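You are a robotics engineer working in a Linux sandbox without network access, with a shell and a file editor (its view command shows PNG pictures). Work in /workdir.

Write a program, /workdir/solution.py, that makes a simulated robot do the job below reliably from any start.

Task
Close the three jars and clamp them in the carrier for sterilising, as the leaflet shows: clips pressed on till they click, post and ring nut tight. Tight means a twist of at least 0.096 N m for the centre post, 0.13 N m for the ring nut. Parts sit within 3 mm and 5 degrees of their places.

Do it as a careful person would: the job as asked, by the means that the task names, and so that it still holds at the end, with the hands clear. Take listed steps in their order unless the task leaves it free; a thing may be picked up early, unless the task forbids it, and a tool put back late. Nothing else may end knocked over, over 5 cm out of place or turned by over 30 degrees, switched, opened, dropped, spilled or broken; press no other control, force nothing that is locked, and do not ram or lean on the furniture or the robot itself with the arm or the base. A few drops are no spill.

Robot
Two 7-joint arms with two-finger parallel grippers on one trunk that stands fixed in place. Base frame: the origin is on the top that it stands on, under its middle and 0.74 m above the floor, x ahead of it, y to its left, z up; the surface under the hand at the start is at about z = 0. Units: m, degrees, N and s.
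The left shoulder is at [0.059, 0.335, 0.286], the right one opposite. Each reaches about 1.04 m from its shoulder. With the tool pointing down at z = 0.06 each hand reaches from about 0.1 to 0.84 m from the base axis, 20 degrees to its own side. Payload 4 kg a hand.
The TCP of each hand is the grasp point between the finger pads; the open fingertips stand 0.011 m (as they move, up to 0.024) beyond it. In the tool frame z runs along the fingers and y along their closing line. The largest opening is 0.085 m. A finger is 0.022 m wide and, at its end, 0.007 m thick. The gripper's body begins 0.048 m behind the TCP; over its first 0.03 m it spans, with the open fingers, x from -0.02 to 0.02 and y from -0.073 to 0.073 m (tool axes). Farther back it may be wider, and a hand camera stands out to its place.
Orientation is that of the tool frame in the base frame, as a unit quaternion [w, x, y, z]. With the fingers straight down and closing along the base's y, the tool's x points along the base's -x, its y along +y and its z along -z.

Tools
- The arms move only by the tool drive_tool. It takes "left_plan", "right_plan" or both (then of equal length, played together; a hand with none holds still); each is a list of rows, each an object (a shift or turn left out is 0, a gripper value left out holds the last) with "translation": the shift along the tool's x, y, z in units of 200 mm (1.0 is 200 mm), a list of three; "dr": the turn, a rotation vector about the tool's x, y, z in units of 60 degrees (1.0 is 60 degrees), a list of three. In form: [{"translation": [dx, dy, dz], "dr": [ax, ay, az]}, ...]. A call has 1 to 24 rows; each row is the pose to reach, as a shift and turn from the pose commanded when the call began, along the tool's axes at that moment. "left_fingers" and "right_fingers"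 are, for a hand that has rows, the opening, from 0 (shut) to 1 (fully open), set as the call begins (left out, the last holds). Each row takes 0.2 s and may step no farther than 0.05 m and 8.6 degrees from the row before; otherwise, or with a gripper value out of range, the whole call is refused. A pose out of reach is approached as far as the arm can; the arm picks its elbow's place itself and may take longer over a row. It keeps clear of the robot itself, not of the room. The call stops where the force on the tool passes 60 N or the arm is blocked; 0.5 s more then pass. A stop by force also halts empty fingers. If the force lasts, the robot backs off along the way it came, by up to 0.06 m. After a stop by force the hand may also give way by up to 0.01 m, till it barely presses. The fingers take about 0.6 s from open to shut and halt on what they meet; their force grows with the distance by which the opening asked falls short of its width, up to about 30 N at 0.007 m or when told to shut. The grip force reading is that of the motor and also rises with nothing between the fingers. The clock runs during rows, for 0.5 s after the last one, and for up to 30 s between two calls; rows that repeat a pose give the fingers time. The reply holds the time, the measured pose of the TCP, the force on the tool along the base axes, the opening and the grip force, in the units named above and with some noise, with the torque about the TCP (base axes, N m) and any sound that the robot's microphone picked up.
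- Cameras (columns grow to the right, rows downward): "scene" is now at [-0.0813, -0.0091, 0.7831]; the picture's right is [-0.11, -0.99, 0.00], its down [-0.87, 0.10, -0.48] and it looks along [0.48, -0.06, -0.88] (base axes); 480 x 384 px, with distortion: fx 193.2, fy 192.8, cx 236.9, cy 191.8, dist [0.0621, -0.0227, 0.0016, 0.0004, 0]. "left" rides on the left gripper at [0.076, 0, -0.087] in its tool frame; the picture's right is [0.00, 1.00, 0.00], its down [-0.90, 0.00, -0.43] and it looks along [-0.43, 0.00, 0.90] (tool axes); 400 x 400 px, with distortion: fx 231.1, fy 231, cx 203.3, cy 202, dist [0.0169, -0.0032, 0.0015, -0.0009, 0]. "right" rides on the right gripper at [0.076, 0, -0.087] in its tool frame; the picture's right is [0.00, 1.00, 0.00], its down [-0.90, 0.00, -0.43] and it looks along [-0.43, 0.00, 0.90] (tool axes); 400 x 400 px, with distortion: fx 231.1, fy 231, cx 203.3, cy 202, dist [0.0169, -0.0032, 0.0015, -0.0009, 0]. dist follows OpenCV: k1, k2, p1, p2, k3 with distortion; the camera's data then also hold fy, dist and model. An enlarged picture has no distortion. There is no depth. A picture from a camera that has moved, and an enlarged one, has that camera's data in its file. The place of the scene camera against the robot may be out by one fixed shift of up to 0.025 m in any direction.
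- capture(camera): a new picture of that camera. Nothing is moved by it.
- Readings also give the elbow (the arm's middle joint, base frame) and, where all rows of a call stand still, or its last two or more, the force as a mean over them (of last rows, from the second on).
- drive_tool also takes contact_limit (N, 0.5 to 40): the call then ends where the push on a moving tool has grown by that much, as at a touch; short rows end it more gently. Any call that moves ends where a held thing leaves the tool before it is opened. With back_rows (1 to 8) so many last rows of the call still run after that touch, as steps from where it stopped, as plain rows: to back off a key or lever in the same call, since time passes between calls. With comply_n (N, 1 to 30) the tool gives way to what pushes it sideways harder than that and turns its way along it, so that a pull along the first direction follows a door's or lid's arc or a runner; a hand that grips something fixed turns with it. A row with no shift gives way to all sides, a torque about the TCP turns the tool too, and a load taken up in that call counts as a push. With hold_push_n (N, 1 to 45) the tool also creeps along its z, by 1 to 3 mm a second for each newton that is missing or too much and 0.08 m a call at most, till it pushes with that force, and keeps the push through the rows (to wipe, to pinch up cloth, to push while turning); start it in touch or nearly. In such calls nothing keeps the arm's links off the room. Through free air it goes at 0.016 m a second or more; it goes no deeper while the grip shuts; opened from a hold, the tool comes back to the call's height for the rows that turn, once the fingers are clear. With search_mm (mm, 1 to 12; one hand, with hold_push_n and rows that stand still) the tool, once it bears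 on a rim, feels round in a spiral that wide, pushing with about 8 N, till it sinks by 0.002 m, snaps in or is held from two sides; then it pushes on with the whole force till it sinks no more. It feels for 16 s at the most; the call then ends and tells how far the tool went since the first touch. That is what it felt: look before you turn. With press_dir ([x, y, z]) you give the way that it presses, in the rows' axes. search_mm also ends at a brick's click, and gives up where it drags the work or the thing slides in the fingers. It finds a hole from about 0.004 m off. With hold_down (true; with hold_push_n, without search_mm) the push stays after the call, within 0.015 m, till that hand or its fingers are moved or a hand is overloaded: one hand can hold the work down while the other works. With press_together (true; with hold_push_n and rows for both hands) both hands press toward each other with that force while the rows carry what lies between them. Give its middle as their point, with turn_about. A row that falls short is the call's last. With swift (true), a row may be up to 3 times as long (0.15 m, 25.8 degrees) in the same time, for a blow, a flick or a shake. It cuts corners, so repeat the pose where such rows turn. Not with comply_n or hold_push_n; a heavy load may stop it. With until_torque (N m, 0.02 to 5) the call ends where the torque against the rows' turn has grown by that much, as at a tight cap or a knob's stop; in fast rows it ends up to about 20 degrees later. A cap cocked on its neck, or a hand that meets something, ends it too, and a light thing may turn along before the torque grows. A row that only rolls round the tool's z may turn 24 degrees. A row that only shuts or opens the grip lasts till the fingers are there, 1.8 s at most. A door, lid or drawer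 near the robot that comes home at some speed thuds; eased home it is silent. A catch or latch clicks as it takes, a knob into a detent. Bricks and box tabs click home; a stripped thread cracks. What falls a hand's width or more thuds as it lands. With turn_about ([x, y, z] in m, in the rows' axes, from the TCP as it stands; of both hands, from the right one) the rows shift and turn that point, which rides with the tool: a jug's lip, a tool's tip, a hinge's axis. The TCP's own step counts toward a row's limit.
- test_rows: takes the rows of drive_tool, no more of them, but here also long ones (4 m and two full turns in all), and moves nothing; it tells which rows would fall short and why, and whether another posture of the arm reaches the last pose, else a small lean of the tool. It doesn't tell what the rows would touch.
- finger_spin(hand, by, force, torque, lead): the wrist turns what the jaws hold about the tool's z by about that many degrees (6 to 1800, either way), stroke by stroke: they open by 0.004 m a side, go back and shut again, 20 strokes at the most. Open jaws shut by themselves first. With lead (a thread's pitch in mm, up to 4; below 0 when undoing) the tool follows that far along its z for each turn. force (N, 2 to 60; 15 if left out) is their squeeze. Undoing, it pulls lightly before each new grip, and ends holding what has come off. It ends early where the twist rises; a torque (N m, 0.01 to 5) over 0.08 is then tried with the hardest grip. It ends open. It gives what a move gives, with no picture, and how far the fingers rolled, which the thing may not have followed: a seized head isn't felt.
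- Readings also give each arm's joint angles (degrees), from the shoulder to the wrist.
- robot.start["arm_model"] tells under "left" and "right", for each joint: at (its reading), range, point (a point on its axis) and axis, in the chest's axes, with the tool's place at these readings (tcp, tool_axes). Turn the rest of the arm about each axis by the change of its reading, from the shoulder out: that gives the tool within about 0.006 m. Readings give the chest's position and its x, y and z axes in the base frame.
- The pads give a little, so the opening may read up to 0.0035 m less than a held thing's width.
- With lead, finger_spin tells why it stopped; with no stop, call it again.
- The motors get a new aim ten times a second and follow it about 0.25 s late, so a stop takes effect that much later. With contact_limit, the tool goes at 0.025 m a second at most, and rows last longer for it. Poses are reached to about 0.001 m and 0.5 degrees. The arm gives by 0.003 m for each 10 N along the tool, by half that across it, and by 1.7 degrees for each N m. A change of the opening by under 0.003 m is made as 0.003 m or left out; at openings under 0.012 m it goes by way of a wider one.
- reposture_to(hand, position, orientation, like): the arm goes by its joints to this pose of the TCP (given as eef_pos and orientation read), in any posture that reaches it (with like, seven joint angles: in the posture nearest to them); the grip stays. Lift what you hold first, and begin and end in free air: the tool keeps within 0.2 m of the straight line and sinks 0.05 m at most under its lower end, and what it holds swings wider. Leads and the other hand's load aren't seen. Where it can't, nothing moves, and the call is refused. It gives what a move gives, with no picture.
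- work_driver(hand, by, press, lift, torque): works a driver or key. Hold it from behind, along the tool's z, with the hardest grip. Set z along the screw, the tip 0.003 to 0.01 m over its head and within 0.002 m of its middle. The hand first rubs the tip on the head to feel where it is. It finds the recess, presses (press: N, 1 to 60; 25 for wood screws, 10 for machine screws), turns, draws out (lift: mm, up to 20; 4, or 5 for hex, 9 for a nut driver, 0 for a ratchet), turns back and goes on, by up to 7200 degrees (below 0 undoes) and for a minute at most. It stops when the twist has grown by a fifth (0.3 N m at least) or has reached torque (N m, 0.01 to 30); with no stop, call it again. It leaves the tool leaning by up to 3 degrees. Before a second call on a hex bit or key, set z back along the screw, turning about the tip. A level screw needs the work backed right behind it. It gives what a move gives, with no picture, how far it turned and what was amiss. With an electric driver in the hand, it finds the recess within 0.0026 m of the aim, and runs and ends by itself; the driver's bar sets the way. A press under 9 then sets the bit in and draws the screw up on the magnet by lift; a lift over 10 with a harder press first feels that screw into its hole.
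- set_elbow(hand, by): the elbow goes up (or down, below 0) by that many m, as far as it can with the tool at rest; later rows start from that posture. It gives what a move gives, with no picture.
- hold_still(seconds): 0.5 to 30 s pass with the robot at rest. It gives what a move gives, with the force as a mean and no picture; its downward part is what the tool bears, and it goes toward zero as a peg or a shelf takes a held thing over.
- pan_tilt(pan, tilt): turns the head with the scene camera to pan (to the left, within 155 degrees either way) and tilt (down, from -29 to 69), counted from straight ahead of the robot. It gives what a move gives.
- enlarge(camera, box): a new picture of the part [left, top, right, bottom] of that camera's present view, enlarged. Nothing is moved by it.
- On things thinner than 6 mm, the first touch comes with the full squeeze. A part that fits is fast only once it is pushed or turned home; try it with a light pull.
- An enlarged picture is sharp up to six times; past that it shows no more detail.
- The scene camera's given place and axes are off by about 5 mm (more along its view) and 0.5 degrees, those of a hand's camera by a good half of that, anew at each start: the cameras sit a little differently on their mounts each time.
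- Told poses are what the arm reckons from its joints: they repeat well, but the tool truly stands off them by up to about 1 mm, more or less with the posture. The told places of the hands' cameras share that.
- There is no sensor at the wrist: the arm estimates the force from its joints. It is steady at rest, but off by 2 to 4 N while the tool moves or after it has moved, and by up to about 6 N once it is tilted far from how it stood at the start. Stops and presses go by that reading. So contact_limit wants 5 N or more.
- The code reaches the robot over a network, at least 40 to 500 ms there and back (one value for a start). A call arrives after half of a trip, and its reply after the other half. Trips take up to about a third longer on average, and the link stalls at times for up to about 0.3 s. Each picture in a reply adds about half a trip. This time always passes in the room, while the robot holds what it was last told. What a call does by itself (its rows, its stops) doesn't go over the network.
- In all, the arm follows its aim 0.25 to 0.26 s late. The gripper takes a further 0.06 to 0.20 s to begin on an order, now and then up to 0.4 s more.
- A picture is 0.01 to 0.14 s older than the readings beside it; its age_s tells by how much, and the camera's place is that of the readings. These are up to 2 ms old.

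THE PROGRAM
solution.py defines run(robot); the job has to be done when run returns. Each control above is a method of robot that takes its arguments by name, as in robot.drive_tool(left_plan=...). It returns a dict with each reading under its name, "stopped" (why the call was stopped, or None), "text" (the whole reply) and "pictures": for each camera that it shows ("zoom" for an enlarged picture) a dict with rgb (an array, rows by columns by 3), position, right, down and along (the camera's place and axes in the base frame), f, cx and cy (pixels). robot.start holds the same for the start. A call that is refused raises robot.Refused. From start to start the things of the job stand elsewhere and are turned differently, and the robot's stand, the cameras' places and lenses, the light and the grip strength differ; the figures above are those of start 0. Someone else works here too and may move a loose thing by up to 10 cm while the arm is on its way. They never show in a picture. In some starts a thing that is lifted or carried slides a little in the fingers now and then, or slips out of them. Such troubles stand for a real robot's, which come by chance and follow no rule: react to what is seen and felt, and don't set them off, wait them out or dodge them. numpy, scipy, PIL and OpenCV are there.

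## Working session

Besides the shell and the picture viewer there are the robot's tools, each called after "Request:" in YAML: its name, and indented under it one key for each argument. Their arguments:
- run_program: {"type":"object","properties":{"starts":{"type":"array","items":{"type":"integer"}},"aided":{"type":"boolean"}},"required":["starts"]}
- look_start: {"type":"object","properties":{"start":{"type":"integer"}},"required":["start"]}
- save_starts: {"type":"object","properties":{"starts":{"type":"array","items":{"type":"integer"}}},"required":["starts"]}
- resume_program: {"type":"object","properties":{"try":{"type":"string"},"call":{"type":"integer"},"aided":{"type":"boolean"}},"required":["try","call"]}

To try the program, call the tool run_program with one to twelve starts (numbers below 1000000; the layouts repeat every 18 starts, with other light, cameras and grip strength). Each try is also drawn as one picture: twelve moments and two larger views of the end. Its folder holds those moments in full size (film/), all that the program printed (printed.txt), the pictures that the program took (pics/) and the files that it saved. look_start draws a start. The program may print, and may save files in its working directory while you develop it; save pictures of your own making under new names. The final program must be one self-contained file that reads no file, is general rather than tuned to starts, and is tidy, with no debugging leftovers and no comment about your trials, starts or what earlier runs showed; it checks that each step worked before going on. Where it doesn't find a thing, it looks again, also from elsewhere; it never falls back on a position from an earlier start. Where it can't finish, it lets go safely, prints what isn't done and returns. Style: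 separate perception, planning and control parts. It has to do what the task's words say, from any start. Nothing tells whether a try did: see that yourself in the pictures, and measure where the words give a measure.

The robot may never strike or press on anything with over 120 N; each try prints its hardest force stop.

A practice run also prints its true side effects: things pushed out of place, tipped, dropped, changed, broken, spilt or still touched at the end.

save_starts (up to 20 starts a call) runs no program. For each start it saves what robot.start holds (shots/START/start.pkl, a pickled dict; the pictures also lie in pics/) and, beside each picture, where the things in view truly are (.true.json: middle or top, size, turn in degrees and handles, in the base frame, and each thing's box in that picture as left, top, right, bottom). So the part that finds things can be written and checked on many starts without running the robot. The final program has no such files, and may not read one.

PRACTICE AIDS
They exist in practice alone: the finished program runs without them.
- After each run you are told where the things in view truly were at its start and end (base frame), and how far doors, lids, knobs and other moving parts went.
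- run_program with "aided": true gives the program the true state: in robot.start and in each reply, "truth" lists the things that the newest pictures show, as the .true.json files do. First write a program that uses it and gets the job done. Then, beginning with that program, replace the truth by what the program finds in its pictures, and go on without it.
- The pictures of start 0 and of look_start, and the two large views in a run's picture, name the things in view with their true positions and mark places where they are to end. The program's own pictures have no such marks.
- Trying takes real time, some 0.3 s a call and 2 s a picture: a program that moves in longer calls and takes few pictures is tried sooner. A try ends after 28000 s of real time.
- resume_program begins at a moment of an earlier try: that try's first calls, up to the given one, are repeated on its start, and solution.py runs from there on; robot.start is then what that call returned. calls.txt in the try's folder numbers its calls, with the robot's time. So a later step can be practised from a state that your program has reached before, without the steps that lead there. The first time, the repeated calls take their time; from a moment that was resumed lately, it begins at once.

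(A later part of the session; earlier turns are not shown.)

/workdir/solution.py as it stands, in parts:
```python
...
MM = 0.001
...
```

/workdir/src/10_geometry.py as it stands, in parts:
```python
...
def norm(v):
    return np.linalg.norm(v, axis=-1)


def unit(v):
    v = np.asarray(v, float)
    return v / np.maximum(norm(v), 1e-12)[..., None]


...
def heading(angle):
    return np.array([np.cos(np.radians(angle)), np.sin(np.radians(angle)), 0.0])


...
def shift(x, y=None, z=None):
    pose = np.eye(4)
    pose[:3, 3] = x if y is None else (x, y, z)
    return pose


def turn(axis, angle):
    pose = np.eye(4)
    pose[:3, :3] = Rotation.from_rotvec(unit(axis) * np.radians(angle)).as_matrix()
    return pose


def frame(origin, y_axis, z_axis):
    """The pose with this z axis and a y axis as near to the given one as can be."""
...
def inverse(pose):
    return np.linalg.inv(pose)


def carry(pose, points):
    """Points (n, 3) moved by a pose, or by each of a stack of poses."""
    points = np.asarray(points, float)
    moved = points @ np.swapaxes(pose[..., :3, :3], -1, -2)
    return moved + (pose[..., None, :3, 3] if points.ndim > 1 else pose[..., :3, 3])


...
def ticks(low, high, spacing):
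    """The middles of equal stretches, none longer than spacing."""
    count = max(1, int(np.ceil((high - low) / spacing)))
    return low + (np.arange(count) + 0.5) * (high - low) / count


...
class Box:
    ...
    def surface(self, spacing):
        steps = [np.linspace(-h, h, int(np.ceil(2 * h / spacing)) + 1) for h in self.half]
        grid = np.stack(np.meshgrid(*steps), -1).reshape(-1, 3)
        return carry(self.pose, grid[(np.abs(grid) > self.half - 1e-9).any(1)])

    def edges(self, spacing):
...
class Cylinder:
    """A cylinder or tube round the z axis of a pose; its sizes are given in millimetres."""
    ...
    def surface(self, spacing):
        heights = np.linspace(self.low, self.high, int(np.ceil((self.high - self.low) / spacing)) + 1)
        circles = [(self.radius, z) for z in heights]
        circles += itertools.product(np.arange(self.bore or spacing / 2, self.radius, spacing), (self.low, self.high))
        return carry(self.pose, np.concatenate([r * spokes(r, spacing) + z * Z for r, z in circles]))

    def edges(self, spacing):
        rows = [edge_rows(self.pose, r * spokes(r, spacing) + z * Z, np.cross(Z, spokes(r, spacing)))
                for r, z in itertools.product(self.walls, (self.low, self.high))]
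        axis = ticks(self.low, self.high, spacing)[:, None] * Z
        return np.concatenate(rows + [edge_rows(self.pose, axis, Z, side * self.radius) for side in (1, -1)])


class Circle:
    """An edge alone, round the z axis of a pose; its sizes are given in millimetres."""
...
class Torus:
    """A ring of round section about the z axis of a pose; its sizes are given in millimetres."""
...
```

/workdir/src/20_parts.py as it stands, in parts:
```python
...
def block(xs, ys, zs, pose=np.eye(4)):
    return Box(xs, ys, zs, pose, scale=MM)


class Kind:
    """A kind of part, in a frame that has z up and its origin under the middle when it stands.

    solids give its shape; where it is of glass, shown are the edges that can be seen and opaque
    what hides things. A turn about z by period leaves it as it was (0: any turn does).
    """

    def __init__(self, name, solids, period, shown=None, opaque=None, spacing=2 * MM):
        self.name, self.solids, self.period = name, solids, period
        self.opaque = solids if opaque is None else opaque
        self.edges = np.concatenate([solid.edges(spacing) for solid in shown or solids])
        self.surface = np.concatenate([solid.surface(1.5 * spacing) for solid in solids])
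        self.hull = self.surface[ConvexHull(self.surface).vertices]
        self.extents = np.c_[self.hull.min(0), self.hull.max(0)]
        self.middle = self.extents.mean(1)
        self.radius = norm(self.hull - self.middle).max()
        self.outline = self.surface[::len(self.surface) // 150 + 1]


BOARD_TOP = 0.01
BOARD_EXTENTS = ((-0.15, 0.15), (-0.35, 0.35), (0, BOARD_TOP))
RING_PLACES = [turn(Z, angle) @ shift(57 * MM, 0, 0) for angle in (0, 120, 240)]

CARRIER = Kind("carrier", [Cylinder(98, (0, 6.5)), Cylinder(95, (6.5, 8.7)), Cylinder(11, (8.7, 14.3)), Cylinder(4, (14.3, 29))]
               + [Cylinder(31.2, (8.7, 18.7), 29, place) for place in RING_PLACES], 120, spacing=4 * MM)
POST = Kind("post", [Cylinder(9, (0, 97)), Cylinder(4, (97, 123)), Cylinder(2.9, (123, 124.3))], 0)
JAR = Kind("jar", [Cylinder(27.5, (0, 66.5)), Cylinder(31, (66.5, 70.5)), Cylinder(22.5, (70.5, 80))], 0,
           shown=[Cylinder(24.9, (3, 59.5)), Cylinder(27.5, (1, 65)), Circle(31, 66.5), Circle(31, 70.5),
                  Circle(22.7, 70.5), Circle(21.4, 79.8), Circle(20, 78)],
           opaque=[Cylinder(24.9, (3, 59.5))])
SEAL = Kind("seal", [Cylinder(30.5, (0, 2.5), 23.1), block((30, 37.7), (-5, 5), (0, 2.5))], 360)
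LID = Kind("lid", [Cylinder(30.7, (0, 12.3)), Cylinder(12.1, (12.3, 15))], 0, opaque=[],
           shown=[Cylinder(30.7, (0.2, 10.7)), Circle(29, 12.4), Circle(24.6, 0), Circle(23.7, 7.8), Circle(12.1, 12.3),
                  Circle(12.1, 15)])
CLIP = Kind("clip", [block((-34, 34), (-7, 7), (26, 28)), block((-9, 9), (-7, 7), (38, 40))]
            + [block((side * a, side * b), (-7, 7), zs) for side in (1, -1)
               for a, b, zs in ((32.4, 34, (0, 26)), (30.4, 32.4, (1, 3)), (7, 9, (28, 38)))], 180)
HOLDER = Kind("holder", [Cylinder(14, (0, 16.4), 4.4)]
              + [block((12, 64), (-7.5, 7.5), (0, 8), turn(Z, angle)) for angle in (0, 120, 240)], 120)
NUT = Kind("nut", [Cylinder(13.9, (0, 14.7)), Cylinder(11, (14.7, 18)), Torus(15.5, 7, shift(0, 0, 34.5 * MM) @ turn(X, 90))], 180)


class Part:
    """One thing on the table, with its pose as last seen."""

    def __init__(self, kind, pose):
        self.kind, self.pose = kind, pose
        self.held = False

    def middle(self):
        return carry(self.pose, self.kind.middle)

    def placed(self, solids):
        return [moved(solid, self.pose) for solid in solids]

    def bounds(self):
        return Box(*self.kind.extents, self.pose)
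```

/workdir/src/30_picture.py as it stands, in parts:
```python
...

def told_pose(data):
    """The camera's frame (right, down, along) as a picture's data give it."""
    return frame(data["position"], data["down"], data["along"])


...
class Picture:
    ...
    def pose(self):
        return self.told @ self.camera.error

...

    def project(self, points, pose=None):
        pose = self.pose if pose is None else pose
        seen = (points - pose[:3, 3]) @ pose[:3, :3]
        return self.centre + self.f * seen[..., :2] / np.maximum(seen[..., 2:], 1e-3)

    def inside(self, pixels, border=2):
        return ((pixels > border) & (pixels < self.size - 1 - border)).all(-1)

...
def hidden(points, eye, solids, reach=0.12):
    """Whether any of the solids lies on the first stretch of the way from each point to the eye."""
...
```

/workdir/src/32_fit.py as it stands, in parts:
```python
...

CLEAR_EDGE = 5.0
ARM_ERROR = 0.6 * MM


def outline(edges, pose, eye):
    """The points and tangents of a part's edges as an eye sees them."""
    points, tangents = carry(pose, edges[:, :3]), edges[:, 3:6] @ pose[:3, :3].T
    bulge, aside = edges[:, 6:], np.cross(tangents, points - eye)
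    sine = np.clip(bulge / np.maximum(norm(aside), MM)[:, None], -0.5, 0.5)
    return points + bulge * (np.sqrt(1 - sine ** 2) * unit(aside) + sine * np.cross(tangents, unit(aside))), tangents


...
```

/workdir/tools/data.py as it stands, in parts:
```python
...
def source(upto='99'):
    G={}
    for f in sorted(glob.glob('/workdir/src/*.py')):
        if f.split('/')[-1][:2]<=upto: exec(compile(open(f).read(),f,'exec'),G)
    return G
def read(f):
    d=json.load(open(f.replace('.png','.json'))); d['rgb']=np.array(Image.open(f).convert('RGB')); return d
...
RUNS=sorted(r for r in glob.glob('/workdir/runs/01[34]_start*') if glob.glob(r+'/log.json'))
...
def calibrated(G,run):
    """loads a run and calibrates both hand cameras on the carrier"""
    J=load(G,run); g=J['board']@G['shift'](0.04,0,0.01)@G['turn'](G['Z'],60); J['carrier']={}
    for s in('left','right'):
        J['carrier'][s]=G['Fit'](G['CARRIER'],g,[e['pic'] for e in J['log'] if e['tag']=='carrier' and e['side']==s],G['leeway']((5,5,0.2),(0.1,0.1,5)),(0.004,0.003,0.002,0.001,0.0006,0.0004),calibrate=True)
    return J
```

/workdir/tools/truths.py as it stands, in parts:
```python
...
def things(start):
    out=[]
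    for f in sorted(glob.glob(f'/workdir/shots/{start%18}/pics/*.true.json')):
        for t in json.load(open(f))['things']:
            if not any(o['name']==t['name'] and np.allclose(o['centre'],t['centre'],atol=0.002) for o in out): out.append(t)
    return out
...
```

View /workdir/v/t.png

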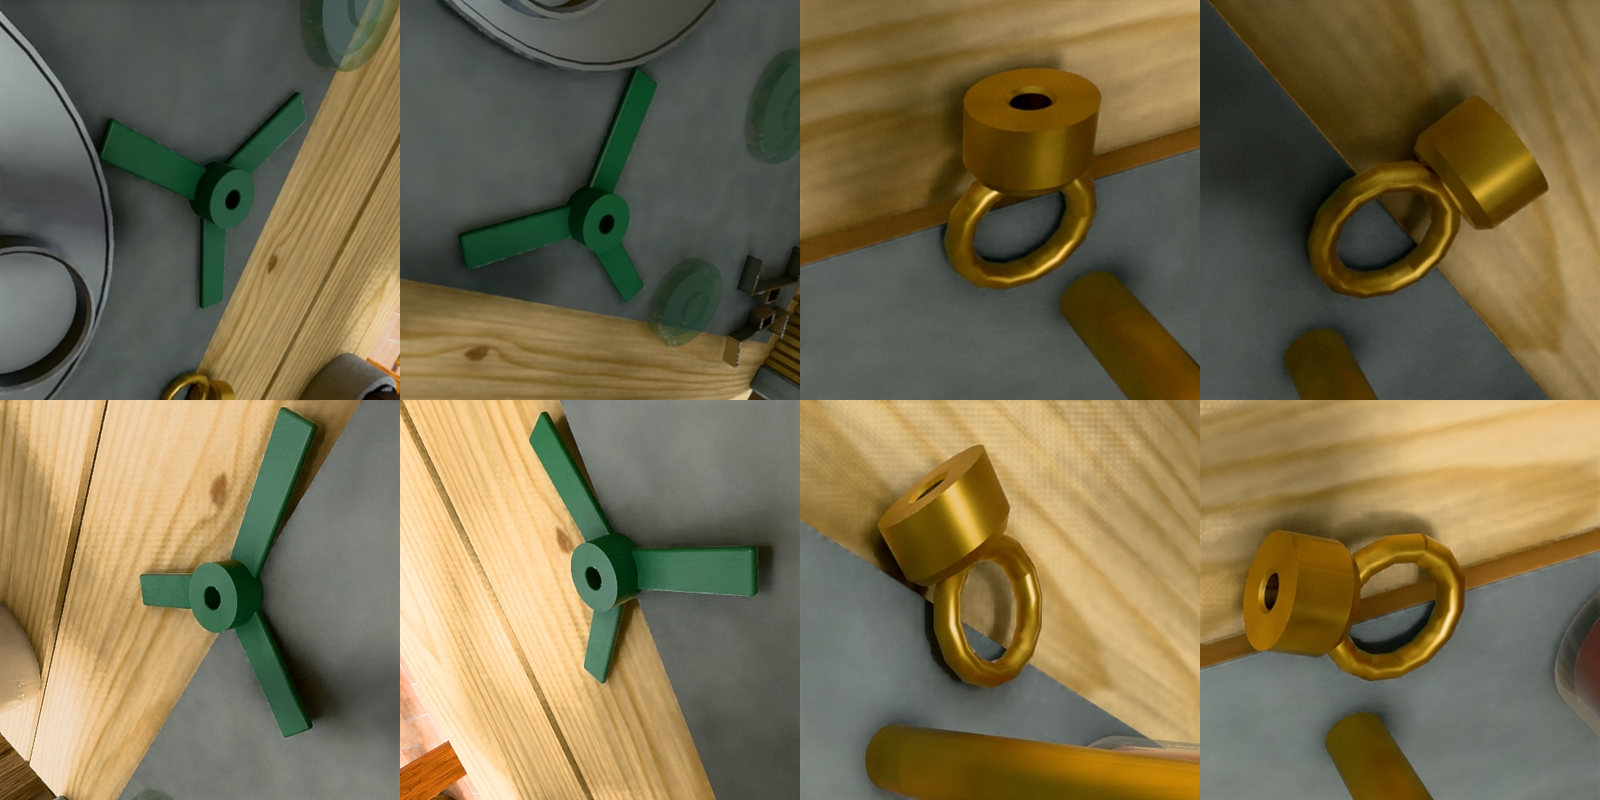

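```bash
cd /workdir && python3 - <<'E'
p='src/20_parts.py'; s=open(p).read()
a=s.index('class Kind:'); b=s.index('class Part:')
s=s[:a]+'''class Kind:
    """A kind of part, in a frame that has z up and its origin under the middle when it stands.

    solids give its shape; where it is of glass, shown are the edges that can be seen and opaque
    what hides things. A turn about z by period leaves it as it was (0: any turn does).
    rests are the directions in its frame that may point up when it lies on the table.
    """

    def __init__(self, name, solids, period, rests=(Z,), shown=None, opaque=None, spacing=2 * MM):
        self.name, self.solids, self.period, self.rests = name, solids, period, unit(rests)
        self.opaque = solids if opaque is None else opaque
        self.edges = np.concatenate([solid.edges(spacing) for solid in shown or solids])
        self.surface = np.concatenate([solid.surface(1.5 * spacing) for solid in solids])
        self.hull = self.surface[ConvexHull(self.surface).vertices]
        self.extents = np.c_[self.hull.min(0), self.hull.max(0)]
        self.middle = self.extents.mean(1) * (1 if period == 360 else Z)
        self.radius = norm(self.hull - self.middle).max()
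        self.outline = self.surface[::len(self.surface) // 150 + 1]


BOARD_TOP = 0.01
BOARD_EXTENTS = ((-0.15, 0.15), (-0.35, 0.35), (0, BOARD_TOP))
RING_PLACES = [turn(Z, angle) @ shift(57 * MM, 0, 0) for angle in (0, 120, 240)]

CARRIER = Kind("carrier", [Cylinder(98, (0, 6.5)), Cylinder(95, (6.5, 8.7)), Cylinder(11, (8.7, 14.3)), Cylinder(4, (14.3, 29))]
               + [Cylinder(31.2, (8.7, 18.7), 29, place) for place in RING_PLACES], 120, spacing=4 * MM)
POST = Kind("post", [Cylinder(9, (0, 97)), Cylinder(4, (97, 123)), Cylinder(2.9, (123, 124.3))], 0, rests=(Z, X))
JAR = Kind("jar", [Cylinder(27.5, (0, 66.5)), Cylinder(31, (66.5, 70.5)), Cylinder(22.5, (70.5, 80))], 0,
           rests=(Z, X + 0.05 * Z), opaque=[Cylinder(24.9, (3, 59.5))],
           shown=[Cylinder(24.9, (3, 59.5)), Cylinder(27.5, (1, 65)), Circle(31, 66.5), Circle(31, 70.5),
                  Circle(22.7, 70.5), Circle(21.4, 79.8), Circle(20, 78)])
SEAL = Kind("seal", [Cylinder(30.5, (0, 2.5), 23.1), block((30, 37.7), (-5, 5), (0, 2.5))], 360)
LID = Kind("lid", [Cylinder(30.7, (0, 12.3)), Cylinder(12.1, (12.3, 15))], 0, rests=(Z, -Z), opaque=[],
           shown=[Cylinder(30.7, (0.2, 10.7)), Circle(29, 12.4), Circle(24.6, 0), Circle(23.7, 7.8),
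                  Circle(12.1, 12.3), Circle(12.1, 15)])
CLIP = Kind("clip", [block((-34, 34), (-7, 7), (26, 28)), block((-9, 9), (-7, 7), (38, 40))]
            + [block((side * a, side * b), (-7, 7), zs) for side in (1, -1)
               for a, b, zs in ((32.4, 34, (0, 26)), (30.4, 32.4, (1, 3)), (7, 9, (28, 38)))], 180, rests=(Z, Y, X, -Z))
HOLDER = Kind("holder", [Cylinder(14, (0, 16.2), 4.4)]
              + [block((12, 65.8), (-7.5, 7.5), (0.5, 3.8), turn(Z, angle)) for angle in (0, 120, 240)], 120, rests=(Z, -Z))
NUT = Kind("nut", [Cylinder(13.9, (0, 14.1)), Cylinder(12, (14.1, 17.2)), Torus(15.9, 6.4, shift(0, 0, 34.1 * MM) @ turn(X, 90))],
           180, rests=(Z, Y, Y - 0.3 * Z, Y + 0.8 * X, Y - 0.8 * X))


'''+s[b:]
open(p,'w').write(s)

p='src/30_picture.py'; s=open(p).read()
s=s.replace('''    def project(self, points, pose=None):''','''    def edge_maps(self, reach):
        """For each of some directions, how clearly an edge with that normal stands out within reach pixels."""
        xx, xy, yy = np.moveaxis(self.slopes, -1, 0)
        total, maps = xx + yy + 1e-6, []
        disc = cv2.getStructuringElement(cv2.MORPH_ELLIPSE, (2 * reach + 1,) * 2)
        for nx, ny in np.float32([heading(180 * k / EDGE_DIRECTIONS)[:2] for k in range(EDGE_DIRECTIONS)]):
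            aligned = (nx * nx * xx + 2 * nx * ny * xy + ny * ny * yy) / total
            near = cv2.dilate(aligned ** 6 * total / (total + CLEAR_EDGE ** 2), disc)
            maps.append(cv2.GaussianBlur(near, (0, 0), reach / 2) - cv2.blur(near, (10 * reach + 21,) * 2))
        return np.stack(maps)

    def project(self, points, pose=None):''')
s=s.replace('''def told_pose(data):''','''CLEAR_EDGE = 5.0
EDGE_DIRECTIONS = 12


def told_pose(data):''')
open(p,'w').write(s)
p='src/32_fit.py'; s=open(p).read()
s=s.replace('CLEAR_EDGE = 5.0\n','')
s=s.replace('''    points, tangents = carry(pose, edges[:, :3]), edges[:, 3:6] @ pose[:3, :3].T
    bulge, aside = edges[:, 6:], np.cross(tangents, points - eye)
    sine = np.clip(bulge / np.maximum(norm(aside), MM)[:, None], -0.5, 0.5)''','''    points, tangents = carry(pose, edges[:, :3]), edges[:, 3:6] @ np.swapaxes(pose[..., :3, :3], -1, -2)
    bulge, aside = edges[:, 6:], np.cross(tangents, points - eye)
    sine = np.clip(bulge / np.maximum(norm(aside), MM)[..., None], -0.5, 0.5)''')
open(p,'w').write(s)
E
cat > src/34_search.py <<'E'
# ======================================================================================
# Perception: searching pictures for a part
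# ======================================================================================

def ball_directions(count):
    height = ticks(-1, 1, 2 / count)
    angle = np.pi * (3 - np.sqrt(5)) * np.arange(len(height))
    return np.c_[np.sqrt(1 - height ** 2)[:, None] * np.c_[np.cos(angle), np.sin(angle)], height]


class Template:
    """A sample of a kind's edges, and which of them show from which side."""

    SIDES = ball_directions(150)

    def __init__(self, kind, count):
        eyes = kind.middle + 0.3 * self.SIDES[:, None]
        points, tangents = outline(kind.edges, np.eye(4), eyes)
        shows = norm(np.cross(tangents, unit(points - eyes))) > 0.4
        shows[shows] = ~hidden(points[shows], np.broadcast_to(eyes, points.shape)[shows], kind.opaque)
        self.kind = kind
        self.samples = np.array([np.flatnonzero(row)[np.linspace(0, row.sum() - 1, count).astype(int)] for row in shows])

    def project(self, poses, picture):
        """For each pose the sample that shows, in the camera's frame, and the edges' directions in the picture."""
        eye = picture.pose[:3, 3]
        side = np.einsum("nji,nj->ni", poses[:, :3, :3], eye - carry(poses, self.kind.middle))
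        points, tangents = outline(self.kind.edges[self.samples[(side @ self.SIDES.T).argmax(1)]], poses, eye)
        along = picture.project(points + MM * tangents) - picture.project(points)
        direction = np.arctan2(along[..., 0], -along[..., 1]) / np.pi * EDGE_DIRECTIONS
        return carry(inverse(picture.pose), points), np.round(direction).astype(int) % EDGE_DIRECTIONS


@functools.cache
def template(kind):
    return Template(kind, 64)


class Scan:
    """Rates many poses of a part at once by the edges that some pictures show within a tolerance of its outline."""

    def __init__(self, pictures, tolerance, height=0.02):
        self.maps = {}
        for picture in pictures:
            distance = (picture.pose[2, 3] - height) / -picture.pose[2, 2]
            maps = picture.edge_maps(max(1, round(tolerance * picture.f / distance)))
            maps[:, [0, -1]] = maps[:, :, [0, -1]] = 0
            self.maps[picture] = maps.ravel()

    def rate(self, kind, poses, shifts):
        """The rating of each pose moved by each shift: (poses, shifts)."""
        total, count = np.zeros((len(poses), len(shifts))), np.zeros(len(shifts))
        middle = carry(poses, kind.middle).mean(0)
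        for picture, maps in self.maps.items():
            in_view = picture.inside(picture.project(middle + shifts), border=8)
            if not in_view.any():
                continue
            points, directions = template(kind).project(poses, picture)
            points, moves = points.astype(np.float32)[..., None], (shifts[in_view] @ picture.pose[:3, :3]).T.astype(np.float32)
            width, height = map(int, picture.size)
            for batch in np.array_split(np.arange(len(poses)), len(poses) * in_view.sum() // 2000 + 1):
                scale = np.float32(picture.f) / (points[batch, :, 2] + moves[2])
                column, row = (np.clip((points[batch, :, k] + moves[k]) * scale + np.float32(picture.centre[k] + 0.5),
                                       0, size - 1).astype(np.int32) for k, size in enumerate((width, height)))
                index = (directions[batch, :, None].astype(np.int32) * height + row) * width + column
                total[np.ix_(batch, in_view)] += maps.take(index).mean(1)
            count += in_view
        return total / np.maximum(count, 1)


def attitudes(kind, tolerance, leans=(0,)):
    """Poses of a kind in all its rests and turns, with its middle above the origin and its foot at z = 0."""
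    poses = []
    for rest in kind.rests:
        level = inverse(frame(np.zeros(3), np.cross(rest, X + 0.1 * Y), rest))
        span = norm(np.cross(kind.hull - kind.middle, rest)).max()
        period = kind.period if abs(rest[2]) == 1 else 360
        for yaw in ticks(0, period, np.degrees(2.5 * tolerance / span)):
            poses += [turn(heading(way), lean) @ turn(Z, yaw) @ level @ shift(-kind.middle)
                      for lean in leans for way in ticks(0, 360, 60 if lean else 360)]
    poses = np.array(poses)
    poses[:, 2, 3] -= carry(poses, kind.hull)[..., 2].min(1)
    return poses


def grid(*axes):
    return np.stack(np.meshgrid(*axes, indexing="ij"), -1).reshape(-1, len(axes))


E
sed -i 's/    points, tangents = carry(pose, edges\[:, :3\]), edges\[:, 3:6\] @/    points, tangents = carry(pose, edges[..., :3]), edges[..., 3:6] @/; s/bulge, aside = edges\[:, 6:\]/bulge, aside = edges[..., 6:]/' src/32_fit.py
cat > /tmp/c.py <<'E'
import sys,time; sys.path.insert(0,'/workdir/tools')
from data import *; from viz import *
G=source('44'); globals().update({k:v for k,v in G.items() if not k.startswith('__')})
np.set_printoptions(precision=2,suppress=True,linewidth=200)
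KINDS=[JAR,SEAL,LID,HOLDER,POST,NUT,CLIP]
for run in RUNS[int(sys.argv[1])::2][:int(sys.argv[2])]:
    J=calibrated(G,run); pics=[e['pic'] for e in J['log'] if e['tag']=='tile']; B=J['board']
    t0=time.time(); scan=Scan(pics,2*MM); print(run[-7:],'maps',round(time.time()-t0,1)); ims=[]
    for k in KINDS:
        t0=time.time(); A=attitudes(k,2.5*MM); xs=ticks(-0.28,0.28,0.08); ys=ticks(-0.40,0.40,0.08); d=ticks(-0.04,0.04,0.00334); n=len(d)
        S=grid(d,d,[0.]); M=np.zeros((len(xs)*n,len(ys)*n)); I=M.astype(int)
        for i,x in enumerate(xs):
            for j,y in enumerate(ys):
                r=scan.rate(k,B@shift(x,y,0.007)@A,S); M[i*n:i*n+n,j*n:j*n+n]=r.max(0).reshape(n,n)
        pk=np.argwhere(M==ndimage.maximum_filter(M,11)); pk=sorted(pk,key=lambda p:-M[tuple(p)])[:7]; out=[]
        for p in pk:
            P=carry(B,[-0.28+(p[0]+.5)*0.08/n,-0.4+(p[1]+.5)*0.08/n,0]); t=min(J['things'],key=lambda t:norm(np.array(t['centre'][:2])-P[:2])); dd=norm(np.array(t['centre'][:2])-P[:2])
            nm=t['name'].split()[-1]
            out.append(f"{M[tuple(p)]:.2f}"+('*%.0f'%(dd*1e3) if nm==k.name and dd<0.03 else '(%s)'%(nm if dd<0.04 else 'carr' if norm(P[:2]-carry(B,[0.04,0,0])[:2])<0.1 else '%.2f,%.2f'%tuple(P[:2]))))
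        print('  ',k.name,len(A),'%.1fs'%(time.time()-t0),' '.join(out))
        ims.append(np.clip(M[::-1,::-1]/0.6,0,1))
    if run==RUNS[0]: Image.fromarray((255*np.vstack([np.hstack(ims[:4]),np.hstack(ims[4:]+[0*ims[0]])])).astype(np.uint8)).resize((1920,672)).save('/workdir/v/t.png')
E
export OMP_NUM_THREADS=1; (python3 /tmp/c.py 0 1 > /tmp/o0 2>&1 & python3 /tmp/c.py 1 1 > /tmp/o1 2>&1; wait); cat /tmp/o0 /tmp/o1
```

```text
start18 maps 0.5
   jar 50 1.9s 0.36(seal) 0.29(0.53,0.15) 0.27*26 0.26(jar) 0.20(0.69,-0.33) 0.19(0.62,-0.13) 0.19(0.72,-0.32)
   seal 35 1.5s 0.47(seal) 0.39(0.52,0.24) 0.38(0.52,-0.24) 0.38(lid) 0.35(seal) 0.35(lid) 0.34(carr)
   lid 2 0.2s 0.40(lid) 0.40(0.52,-0.24) 0.39(0.52,0.24) 0.39(seal) 0.37(carr) 0.36*25 0.36(seal)
   holder 46 2.1s 0.44*12 0.17(carr) 0.16(0.64,-0.11) 0.16(0.58,-0.41) 0.16(0.60,-0.42) 0.15(0.64,-0.14) 0.15(0.40,0.30)
   post 65 2.6s 0.36(0.69,-0.36) 0.28(0.70,-0.11) 0.27(0.63,-0.32) 0.25(0.38,0.30) 0.25(0.43,0.30) 0.25(holder) 0.25(0.64,-0.16)
   nut 134 4.9s 0.38*15 0.32(holder) 0.29(0.62,-0.33) 0.28(0.62,-0.12) 0.28(0.68,-0.37) 0.27(carr) 0.27(0.69,-0.14)
   clip 98 4.0s 0.45(0.51,-0.32) 0.44*26 0.40(0.33,-0.13) 0.39*25 0.34(0.67,-0.13) 0.33(0.44,0.30) 0.33(0.40,0.30)
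start19 maps 0.5
   jar 50 2.0s 0.35(seal) 0.26*15 0.24(jar) 0.23(0.54,0.10) 0.19(0.69,-0.33) 0.18(0.65,0.03) 0.17(0.63,-0.18)
   seal 35 1.5s 0.46(seal) 0.38(0.52,0.24) 0.37(seal) 0.33(0.41,-0.24) 0.31(0.51,-0.20) 0.28(carr) 0.28(lid)
   lid 2 0.2s 0.39(seal) 0.39(seal) 0.38(0.52,0.24) 0.34(lid) 0.31(carr) 0.31(0.51,-0.21) 0.30(carr)
   holder 46 2.0s 0.48*12 0.17(0.64,-0.11) 0.17(0.19,-0.45) 0.17(0.59,-0.41) 0.16(0.42,0.31) 0.15(0.16,-0.45) 0.15(0.41,0.05)
   post 65 2.5s 0.34*25 0.28(0.43,0.30) 0.28(0.62,-0.33) 0.27(0.59,-0.33) 0.27(0.41,0.30) 0.27(0.38,0.30) 0.25(carr)
   nut 134 4.7s 0.50*27 0.35(holder) 0.28(0.62,-0.32) 0.26(0.70,-0.17) 0.26(0.62,-0.12) 0.26(0.68,-0.37) 0.25(0.68,-0.17)
   clip 98 3.8s 0.36(clip) 0.36(0.48,-0.39) 0.35(0.17,-0.45) 0.35*27 0.34(seal) 0.34(carr) 0.33(0.32,-0.13)
```

```bash
cd /workdir && sed -i 's|count = max(1, int(np.ceil((high - low) / spacing)))|count = max(1, int(np.ceil((high - low) / spacing - 1e-6)))|' src/10_geometry.py
python3 - <<'E'
s=open('/tmp/c.py').read()
s=s.replace("        pk=np.argwhere","        gx,gy=np.meshgrid(ticks(-.28,.28,.08/n),ticks(-.4,.4,.08/n),indexing='ij'); M[((gx>0.145)&(gy<0.085))|(np.hypot(gx-0.04,gy)<0.1)|(gy<-0.385)]=0\n        pk=np.argwhere")
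open('/tmp/c.py','w').write(s)
E
export OMP_NUM_THREADS=1; (python3 /tmp/c.py 0 4 > /tmp/o0 2>&1 & python3 /tmp/c.py 1 4 > /tmp/o1 2>&1; wait); cat /tmp/o0 /tmp/o1
```

```text
start18 maps 0.6
   jar 50 1.8s 0.37(seal) 0.30*1 0.28*3 0.28*3 0.21(seal) 0.19(0.57,0.03) 0.17(holder)
   seal 35 1.3s 0.45*2 0.40*2 0.39(lid) 0.38(lid) 0.36(lid) 0.36*8 0.20(jar)
   lid 2 0.2s 0.40(seal) 0.40(seal) 0.39*1 0.39*2 0.36(seal) 0.36*2 0.21(jar)
   holder 46 1.8s 0.43*15 0.17(0.32,-0.13) 0.16(0.37,0.30) 0.16(holder) 0.15(seal) 0.15(0.34,-0.42) 0.14(0.34,0.31)
   post 65 2.2s 0.27(0.34,0.30) 0.26(0.24,-0.09) 0.25(0.36,0.30) 0.24(holder) 0.24(holder) 0.24(0.39,0.30) 0.24(0.18,-0.12)
   nut 134 3.9s 0.40*2 0.32(holder) 0.28(0.32,-0.13) 0.26(0.32,-0.15) 0.22(seal) 0.22(0.39,0.28) 0.22(seal)
   clip 98 3.3s 0.44*4 0.43*2 0.40(holder) 0.39*3 0.34(0.39,0.30) 0.32(seal) 0.31(0.34,0.30)
start20 maps 0.5
   jar 50 1.6s 0.39(seal) 0.31*1 0.29*0 0.26*3 0.18(seal) 0.18(lid) 0.17(clip)
   seal 35 1.3s 0.45*2 0.42*6 0.38(lid) 0.36(lid) 0.36*8 0.34(lid) 0.20(jar)
   lid 2 0.2s 0.41(seal) 0.38(seal) 0.37(seal) 0.36*2 0.35*2 0.34*1 0.21(jar)
   holder 46 1.7s 0.43*13 0.17(0.30,-0.13) 0.16(0.37,0.31) 0.16(nut) 0.15(0.40,-0.41) 0.15(0.47,0.31) 0.15(clip)
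   post 65 2.3s 0.28(0.34,0.30) 0.27(0.36,0.30) 0.27(0.39,0.30) 0.23(holder) 0.23(holder) 0.22(0.19,-0.16) 0.22(0.32,0.30)
   nut 134 4.0s 0.50*2 0.30(clip) 0.28(holder) 0.24(0.27,-0.15) 0.23(0.40,-0.41) 0.22(0.27,-0.11) 0.22(seal)
   clip 98 3.1s 0.36*1 0.36*2 0.32(0.29,-0.41) 0.31(0.39,0.30) 0.31(seal) 0.30(0.22,0.21) 0.30(0.35,0.30)
start23 maps 0.4
   jar 50 1.8s 0.38(seal) 0.33*2 0.31*1 0.26*1 0.19(seal) 0.18(clip) 0.18(0.26,-0.17)
   seal 35 1.4s 0.46*2 0.44*2 0.38*5 0.29(lid) 0.25(lid) 0.25(lid) 0.19(jar)
   lid 2 0.2s 0.41(seal) 0.39(seal) 0.38(seal) 0.34*2 0.30*1 0.29*2 0.18(jar)
   holder 46 1.8s 0.38*15 0.16(0.27,-0.13) 0.16(0.32,0.30) 0.15(0.46,-0.41) 0.15(0.13,-0.41) 0.14(clip) 0.14(0.05,-0.41)
   post 65 2.4s 0.31*2 0.27(clip) 0.26(0.31,0.30) 0.25(0.34,0.30) 0.25(0.13,-0.12) 0.23(holder) 0.23(0.27,0.30)
   nut 134 4.3s 0.42*2 0.32(holder) 0.27(0.27,-0.13) 0.25(0.27,-0.15) 0.24(clip) 0.22(seal) 0.22(post)
   clip 98 3.2s 0.50*1 0.35(holder) 0.34(seal) 0.34(0.34,0.30) 0.32*1 0.30(0.11,-0.43) 0.29(0.43,0.29)
start25 maps 0.4
   jar 50 1.8s 0.36(seal) 0.32*2 0.27*1 0.26*1 0.17(0.27,-0.17) 0.17(0.30,-0.17) 0.15(clip)
   seal 35 1.4s 0.46*2 0.41*5 0.40*2 0.31(lid) 0.29(lid) 0.25(lid) 0.19(jar)
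   lid 2 0.2s 0.37(seal) 0.37(seal) 0.37(seal) 0.33*1 0.32*2 0.24*0 0.17(jar)
   holder 46 1.7s 0.46*15 0.24(clip) 0.16(0.05,-0.39) 0.16(0.08,0.26) 0.16(0.32,0.30) 0.15(0.27,-0.13) 0.14(clip)
   post 65 2.3s 0.31(clip) 0.30(0.29,0.30) 0.27(0.34,0.30) 0.27(0.36,0.30) 0.26*2 0.25(0.08,-0.44) 0.23(0.22,0.30)
   nut 134 4.1s 0.43*0 0.31(holder) 0.29(clip) 0.29(0.48,0.17) 0.28(0.27,-0.13) 0.26(clip) 0.25(clip)
   clip 98 3.1s 0.47*2 0.40*2 0.37*25 0.35(0.34,0.30) 0.35(holder) 0.33(0.27,-0.13) 0.33(0.32,0.30)
start19 maps 0.6
   jar 50 1.8s 0.35(seal) 0.25*2 0.24*2 0.24*4 0.18(0.57,0.03) 0.17(0.60,0.04) 0.16(0.33,-0.36)
   seal 35 1.4s 0.45*2 0.37*3 0.37*8 0.34(lid) 0.30(lid) 0.28(lid) 0.19(0.50,0.33)
   lid 2 0.2s 0.39(seal) 0.38(seal) 0.38(seal) 0.36*2 0.30*1 0.27*1 0.17(jar)
   holder 46 1.8s 0.50*11 0.16(0.37,0.31) 0.14(0.17,-0.44) 0.14(0.47,0.31) 0.14(0.53,0.31) 0.14(0.40,-0.16) 0.13(0.42,0.31)
   post 65 2.2s 0.33*2 0.27(0.39,0.30) 0.26(0.36,0.30) 0.26(0.34,0.30) 0.24(0.23,-0.34) 0.23(holder) 0.23(0.18,-0.12)
   nut 134 4.0s 0.49*3 0.33(holder) 0.25(clip) 0.23(post) 0.23(0.32,-0.15) 0.23(seal) 0.22(seal)
   clip 98 3.6s 0.36*1 0.34*1 0.34*2 0.33(holder) 0.33(0.16,-0.44) 0.32(seal) 0.31(0.39,0.30)
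start21 maps 0.5
   jar 50 1.6s 0.35(seal) 0.29*1 0.24*3 0.24*0 0.19(seal) 0.19(0.32,-0.22) 0.18(0.48,-0.00)
   seal 35 1.3s 0.45*2 0.44(lid) 0.43(lid) 0.40*3 0.39(lid) 0.37*8 0.21(jar)
   lid 2 0.2s 0.44*1 0.44*2 0.40*1 0.39(seal) 0.39(seal) 0.37(seal) 0.21(jar)
   holder 46 1.7s 0.50*15 0.17(0.38,0.25) 0.15(0.09,-0.39) 0.15(0.43,-0.46) 0.15(0.37,0.01) 0.15(0.51,-0.46) 0.14(0.47,0.25)
   post 65 2.2s 0.26(0.24,-0.22) 0.26(0.39,0.25) 0.25(holder) 0.25(0.37,0.25) 0.24(holder) 0.23(0.18,-0.17) 0.23*2
   nut 134 3.9s 0.36(holder) 0.31*1 0.24(0.32,-0.20) 0.23(seal) 0.22(holder) 0.22(0.33,-0.18) 0.21(clip)
   clip 98 3.0s 0.49*2 0.34(0.39,0.25) 0.33(0.37,0.25) 0.32*2 0.31(seal) 0.31(0.35,0.25) 0.31(0.46,0.25)
start24 maps 0.4
   jar 50 1.8s 0.36(seal) 0.24*2 0.19(clip) 0.18(clip) 0.18(clip) 0.17(0.15,0.04) 0.16(seal)
   seal 35 1.4s 0.45*2 0.40(lid) 0.40(lid) 0.40*7 0.39*3 0.38(lid) 0.18(jar)
   lid 2 0.2s 0.40(seal) 0.40*2 0.40(seal) 0.39(seal) 0.38*2 0.37*0 0.18(jar)
   holder 46 1.7s 0.48*15 0.16(0.18,-0.44) 0.16(0.37,0.30) 0.16(clip) 0.14(0.31,-0.41) 0.14(0.53,0.30) 0.14(0.33,-0.41)
   post 65 2.3s 0.27(clip) 0.26(0.37,0.30) 0.26(0.18,-0.12) 0.26(0.39,0.30) 0.26*2 0.25(0.34,0.30) 0.25(holder)
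   nut 134 4.2s 0.46*2 0.32(holder) 0.25(clip) 0.24(0.32,-0.15) 0.24(clip) 0.22(post) 0.21(jar)
   clip 98 3.3s 0.53*2 0.40*4 0.34(seal) 0.34*3 0.33(0.37,0.30) 0.33(0.39,0.30) 0.32(0.09,-0.36)
start26 maps 0.4
   jar 50 1.8s 0.38(seal) 0.32*1 0.23*1 0.19*1 0.15(0.33,0.32) 0.15(0.49,-0.16) 0.15(0.38,0.07)
   seal 35 1.4s 0.46*2 0.40*9 0.39*2 0.37(lid) 0.37(lid) 0.36(lid) 0.21(0.51,0.32)
   lid 2 0.2s 0.41(seal) 0.40(seal) 0.39(seal) 0.39*2 0.38*2 0.37*2 0.19(jar)
   holder 46 1.8s 0.33*15 0.16(0.39,0.30) 0.16(0.53,0.31) 0.15(nut) 0.15(0.10,-0.38) 0.14(clip) 0.14(0.18,-0.40)
   post 65 2.4s 0.27(0.39,0.30) 0.26(0.34,0.30) 0.25*2 0.25(0.36,0.30) 0.23(0.28,0.30) 0.22(0.42,0.30) 0.22(0.21,0.25)
   nut 134 3.9s 0.31*14 0.26(holder) 0.24(post) 0.22(seal) 0.22(0.25,-0.16) 0.22(clip) 0.21(0.54,0.34)
   clip 98 2.8s 0.39*1 0.36*2 0.33(seal) 0.33(holder) 0.32(0.38,0.30) 0.30(0.53,0.34) 0.30(0.09,-0.38)
```

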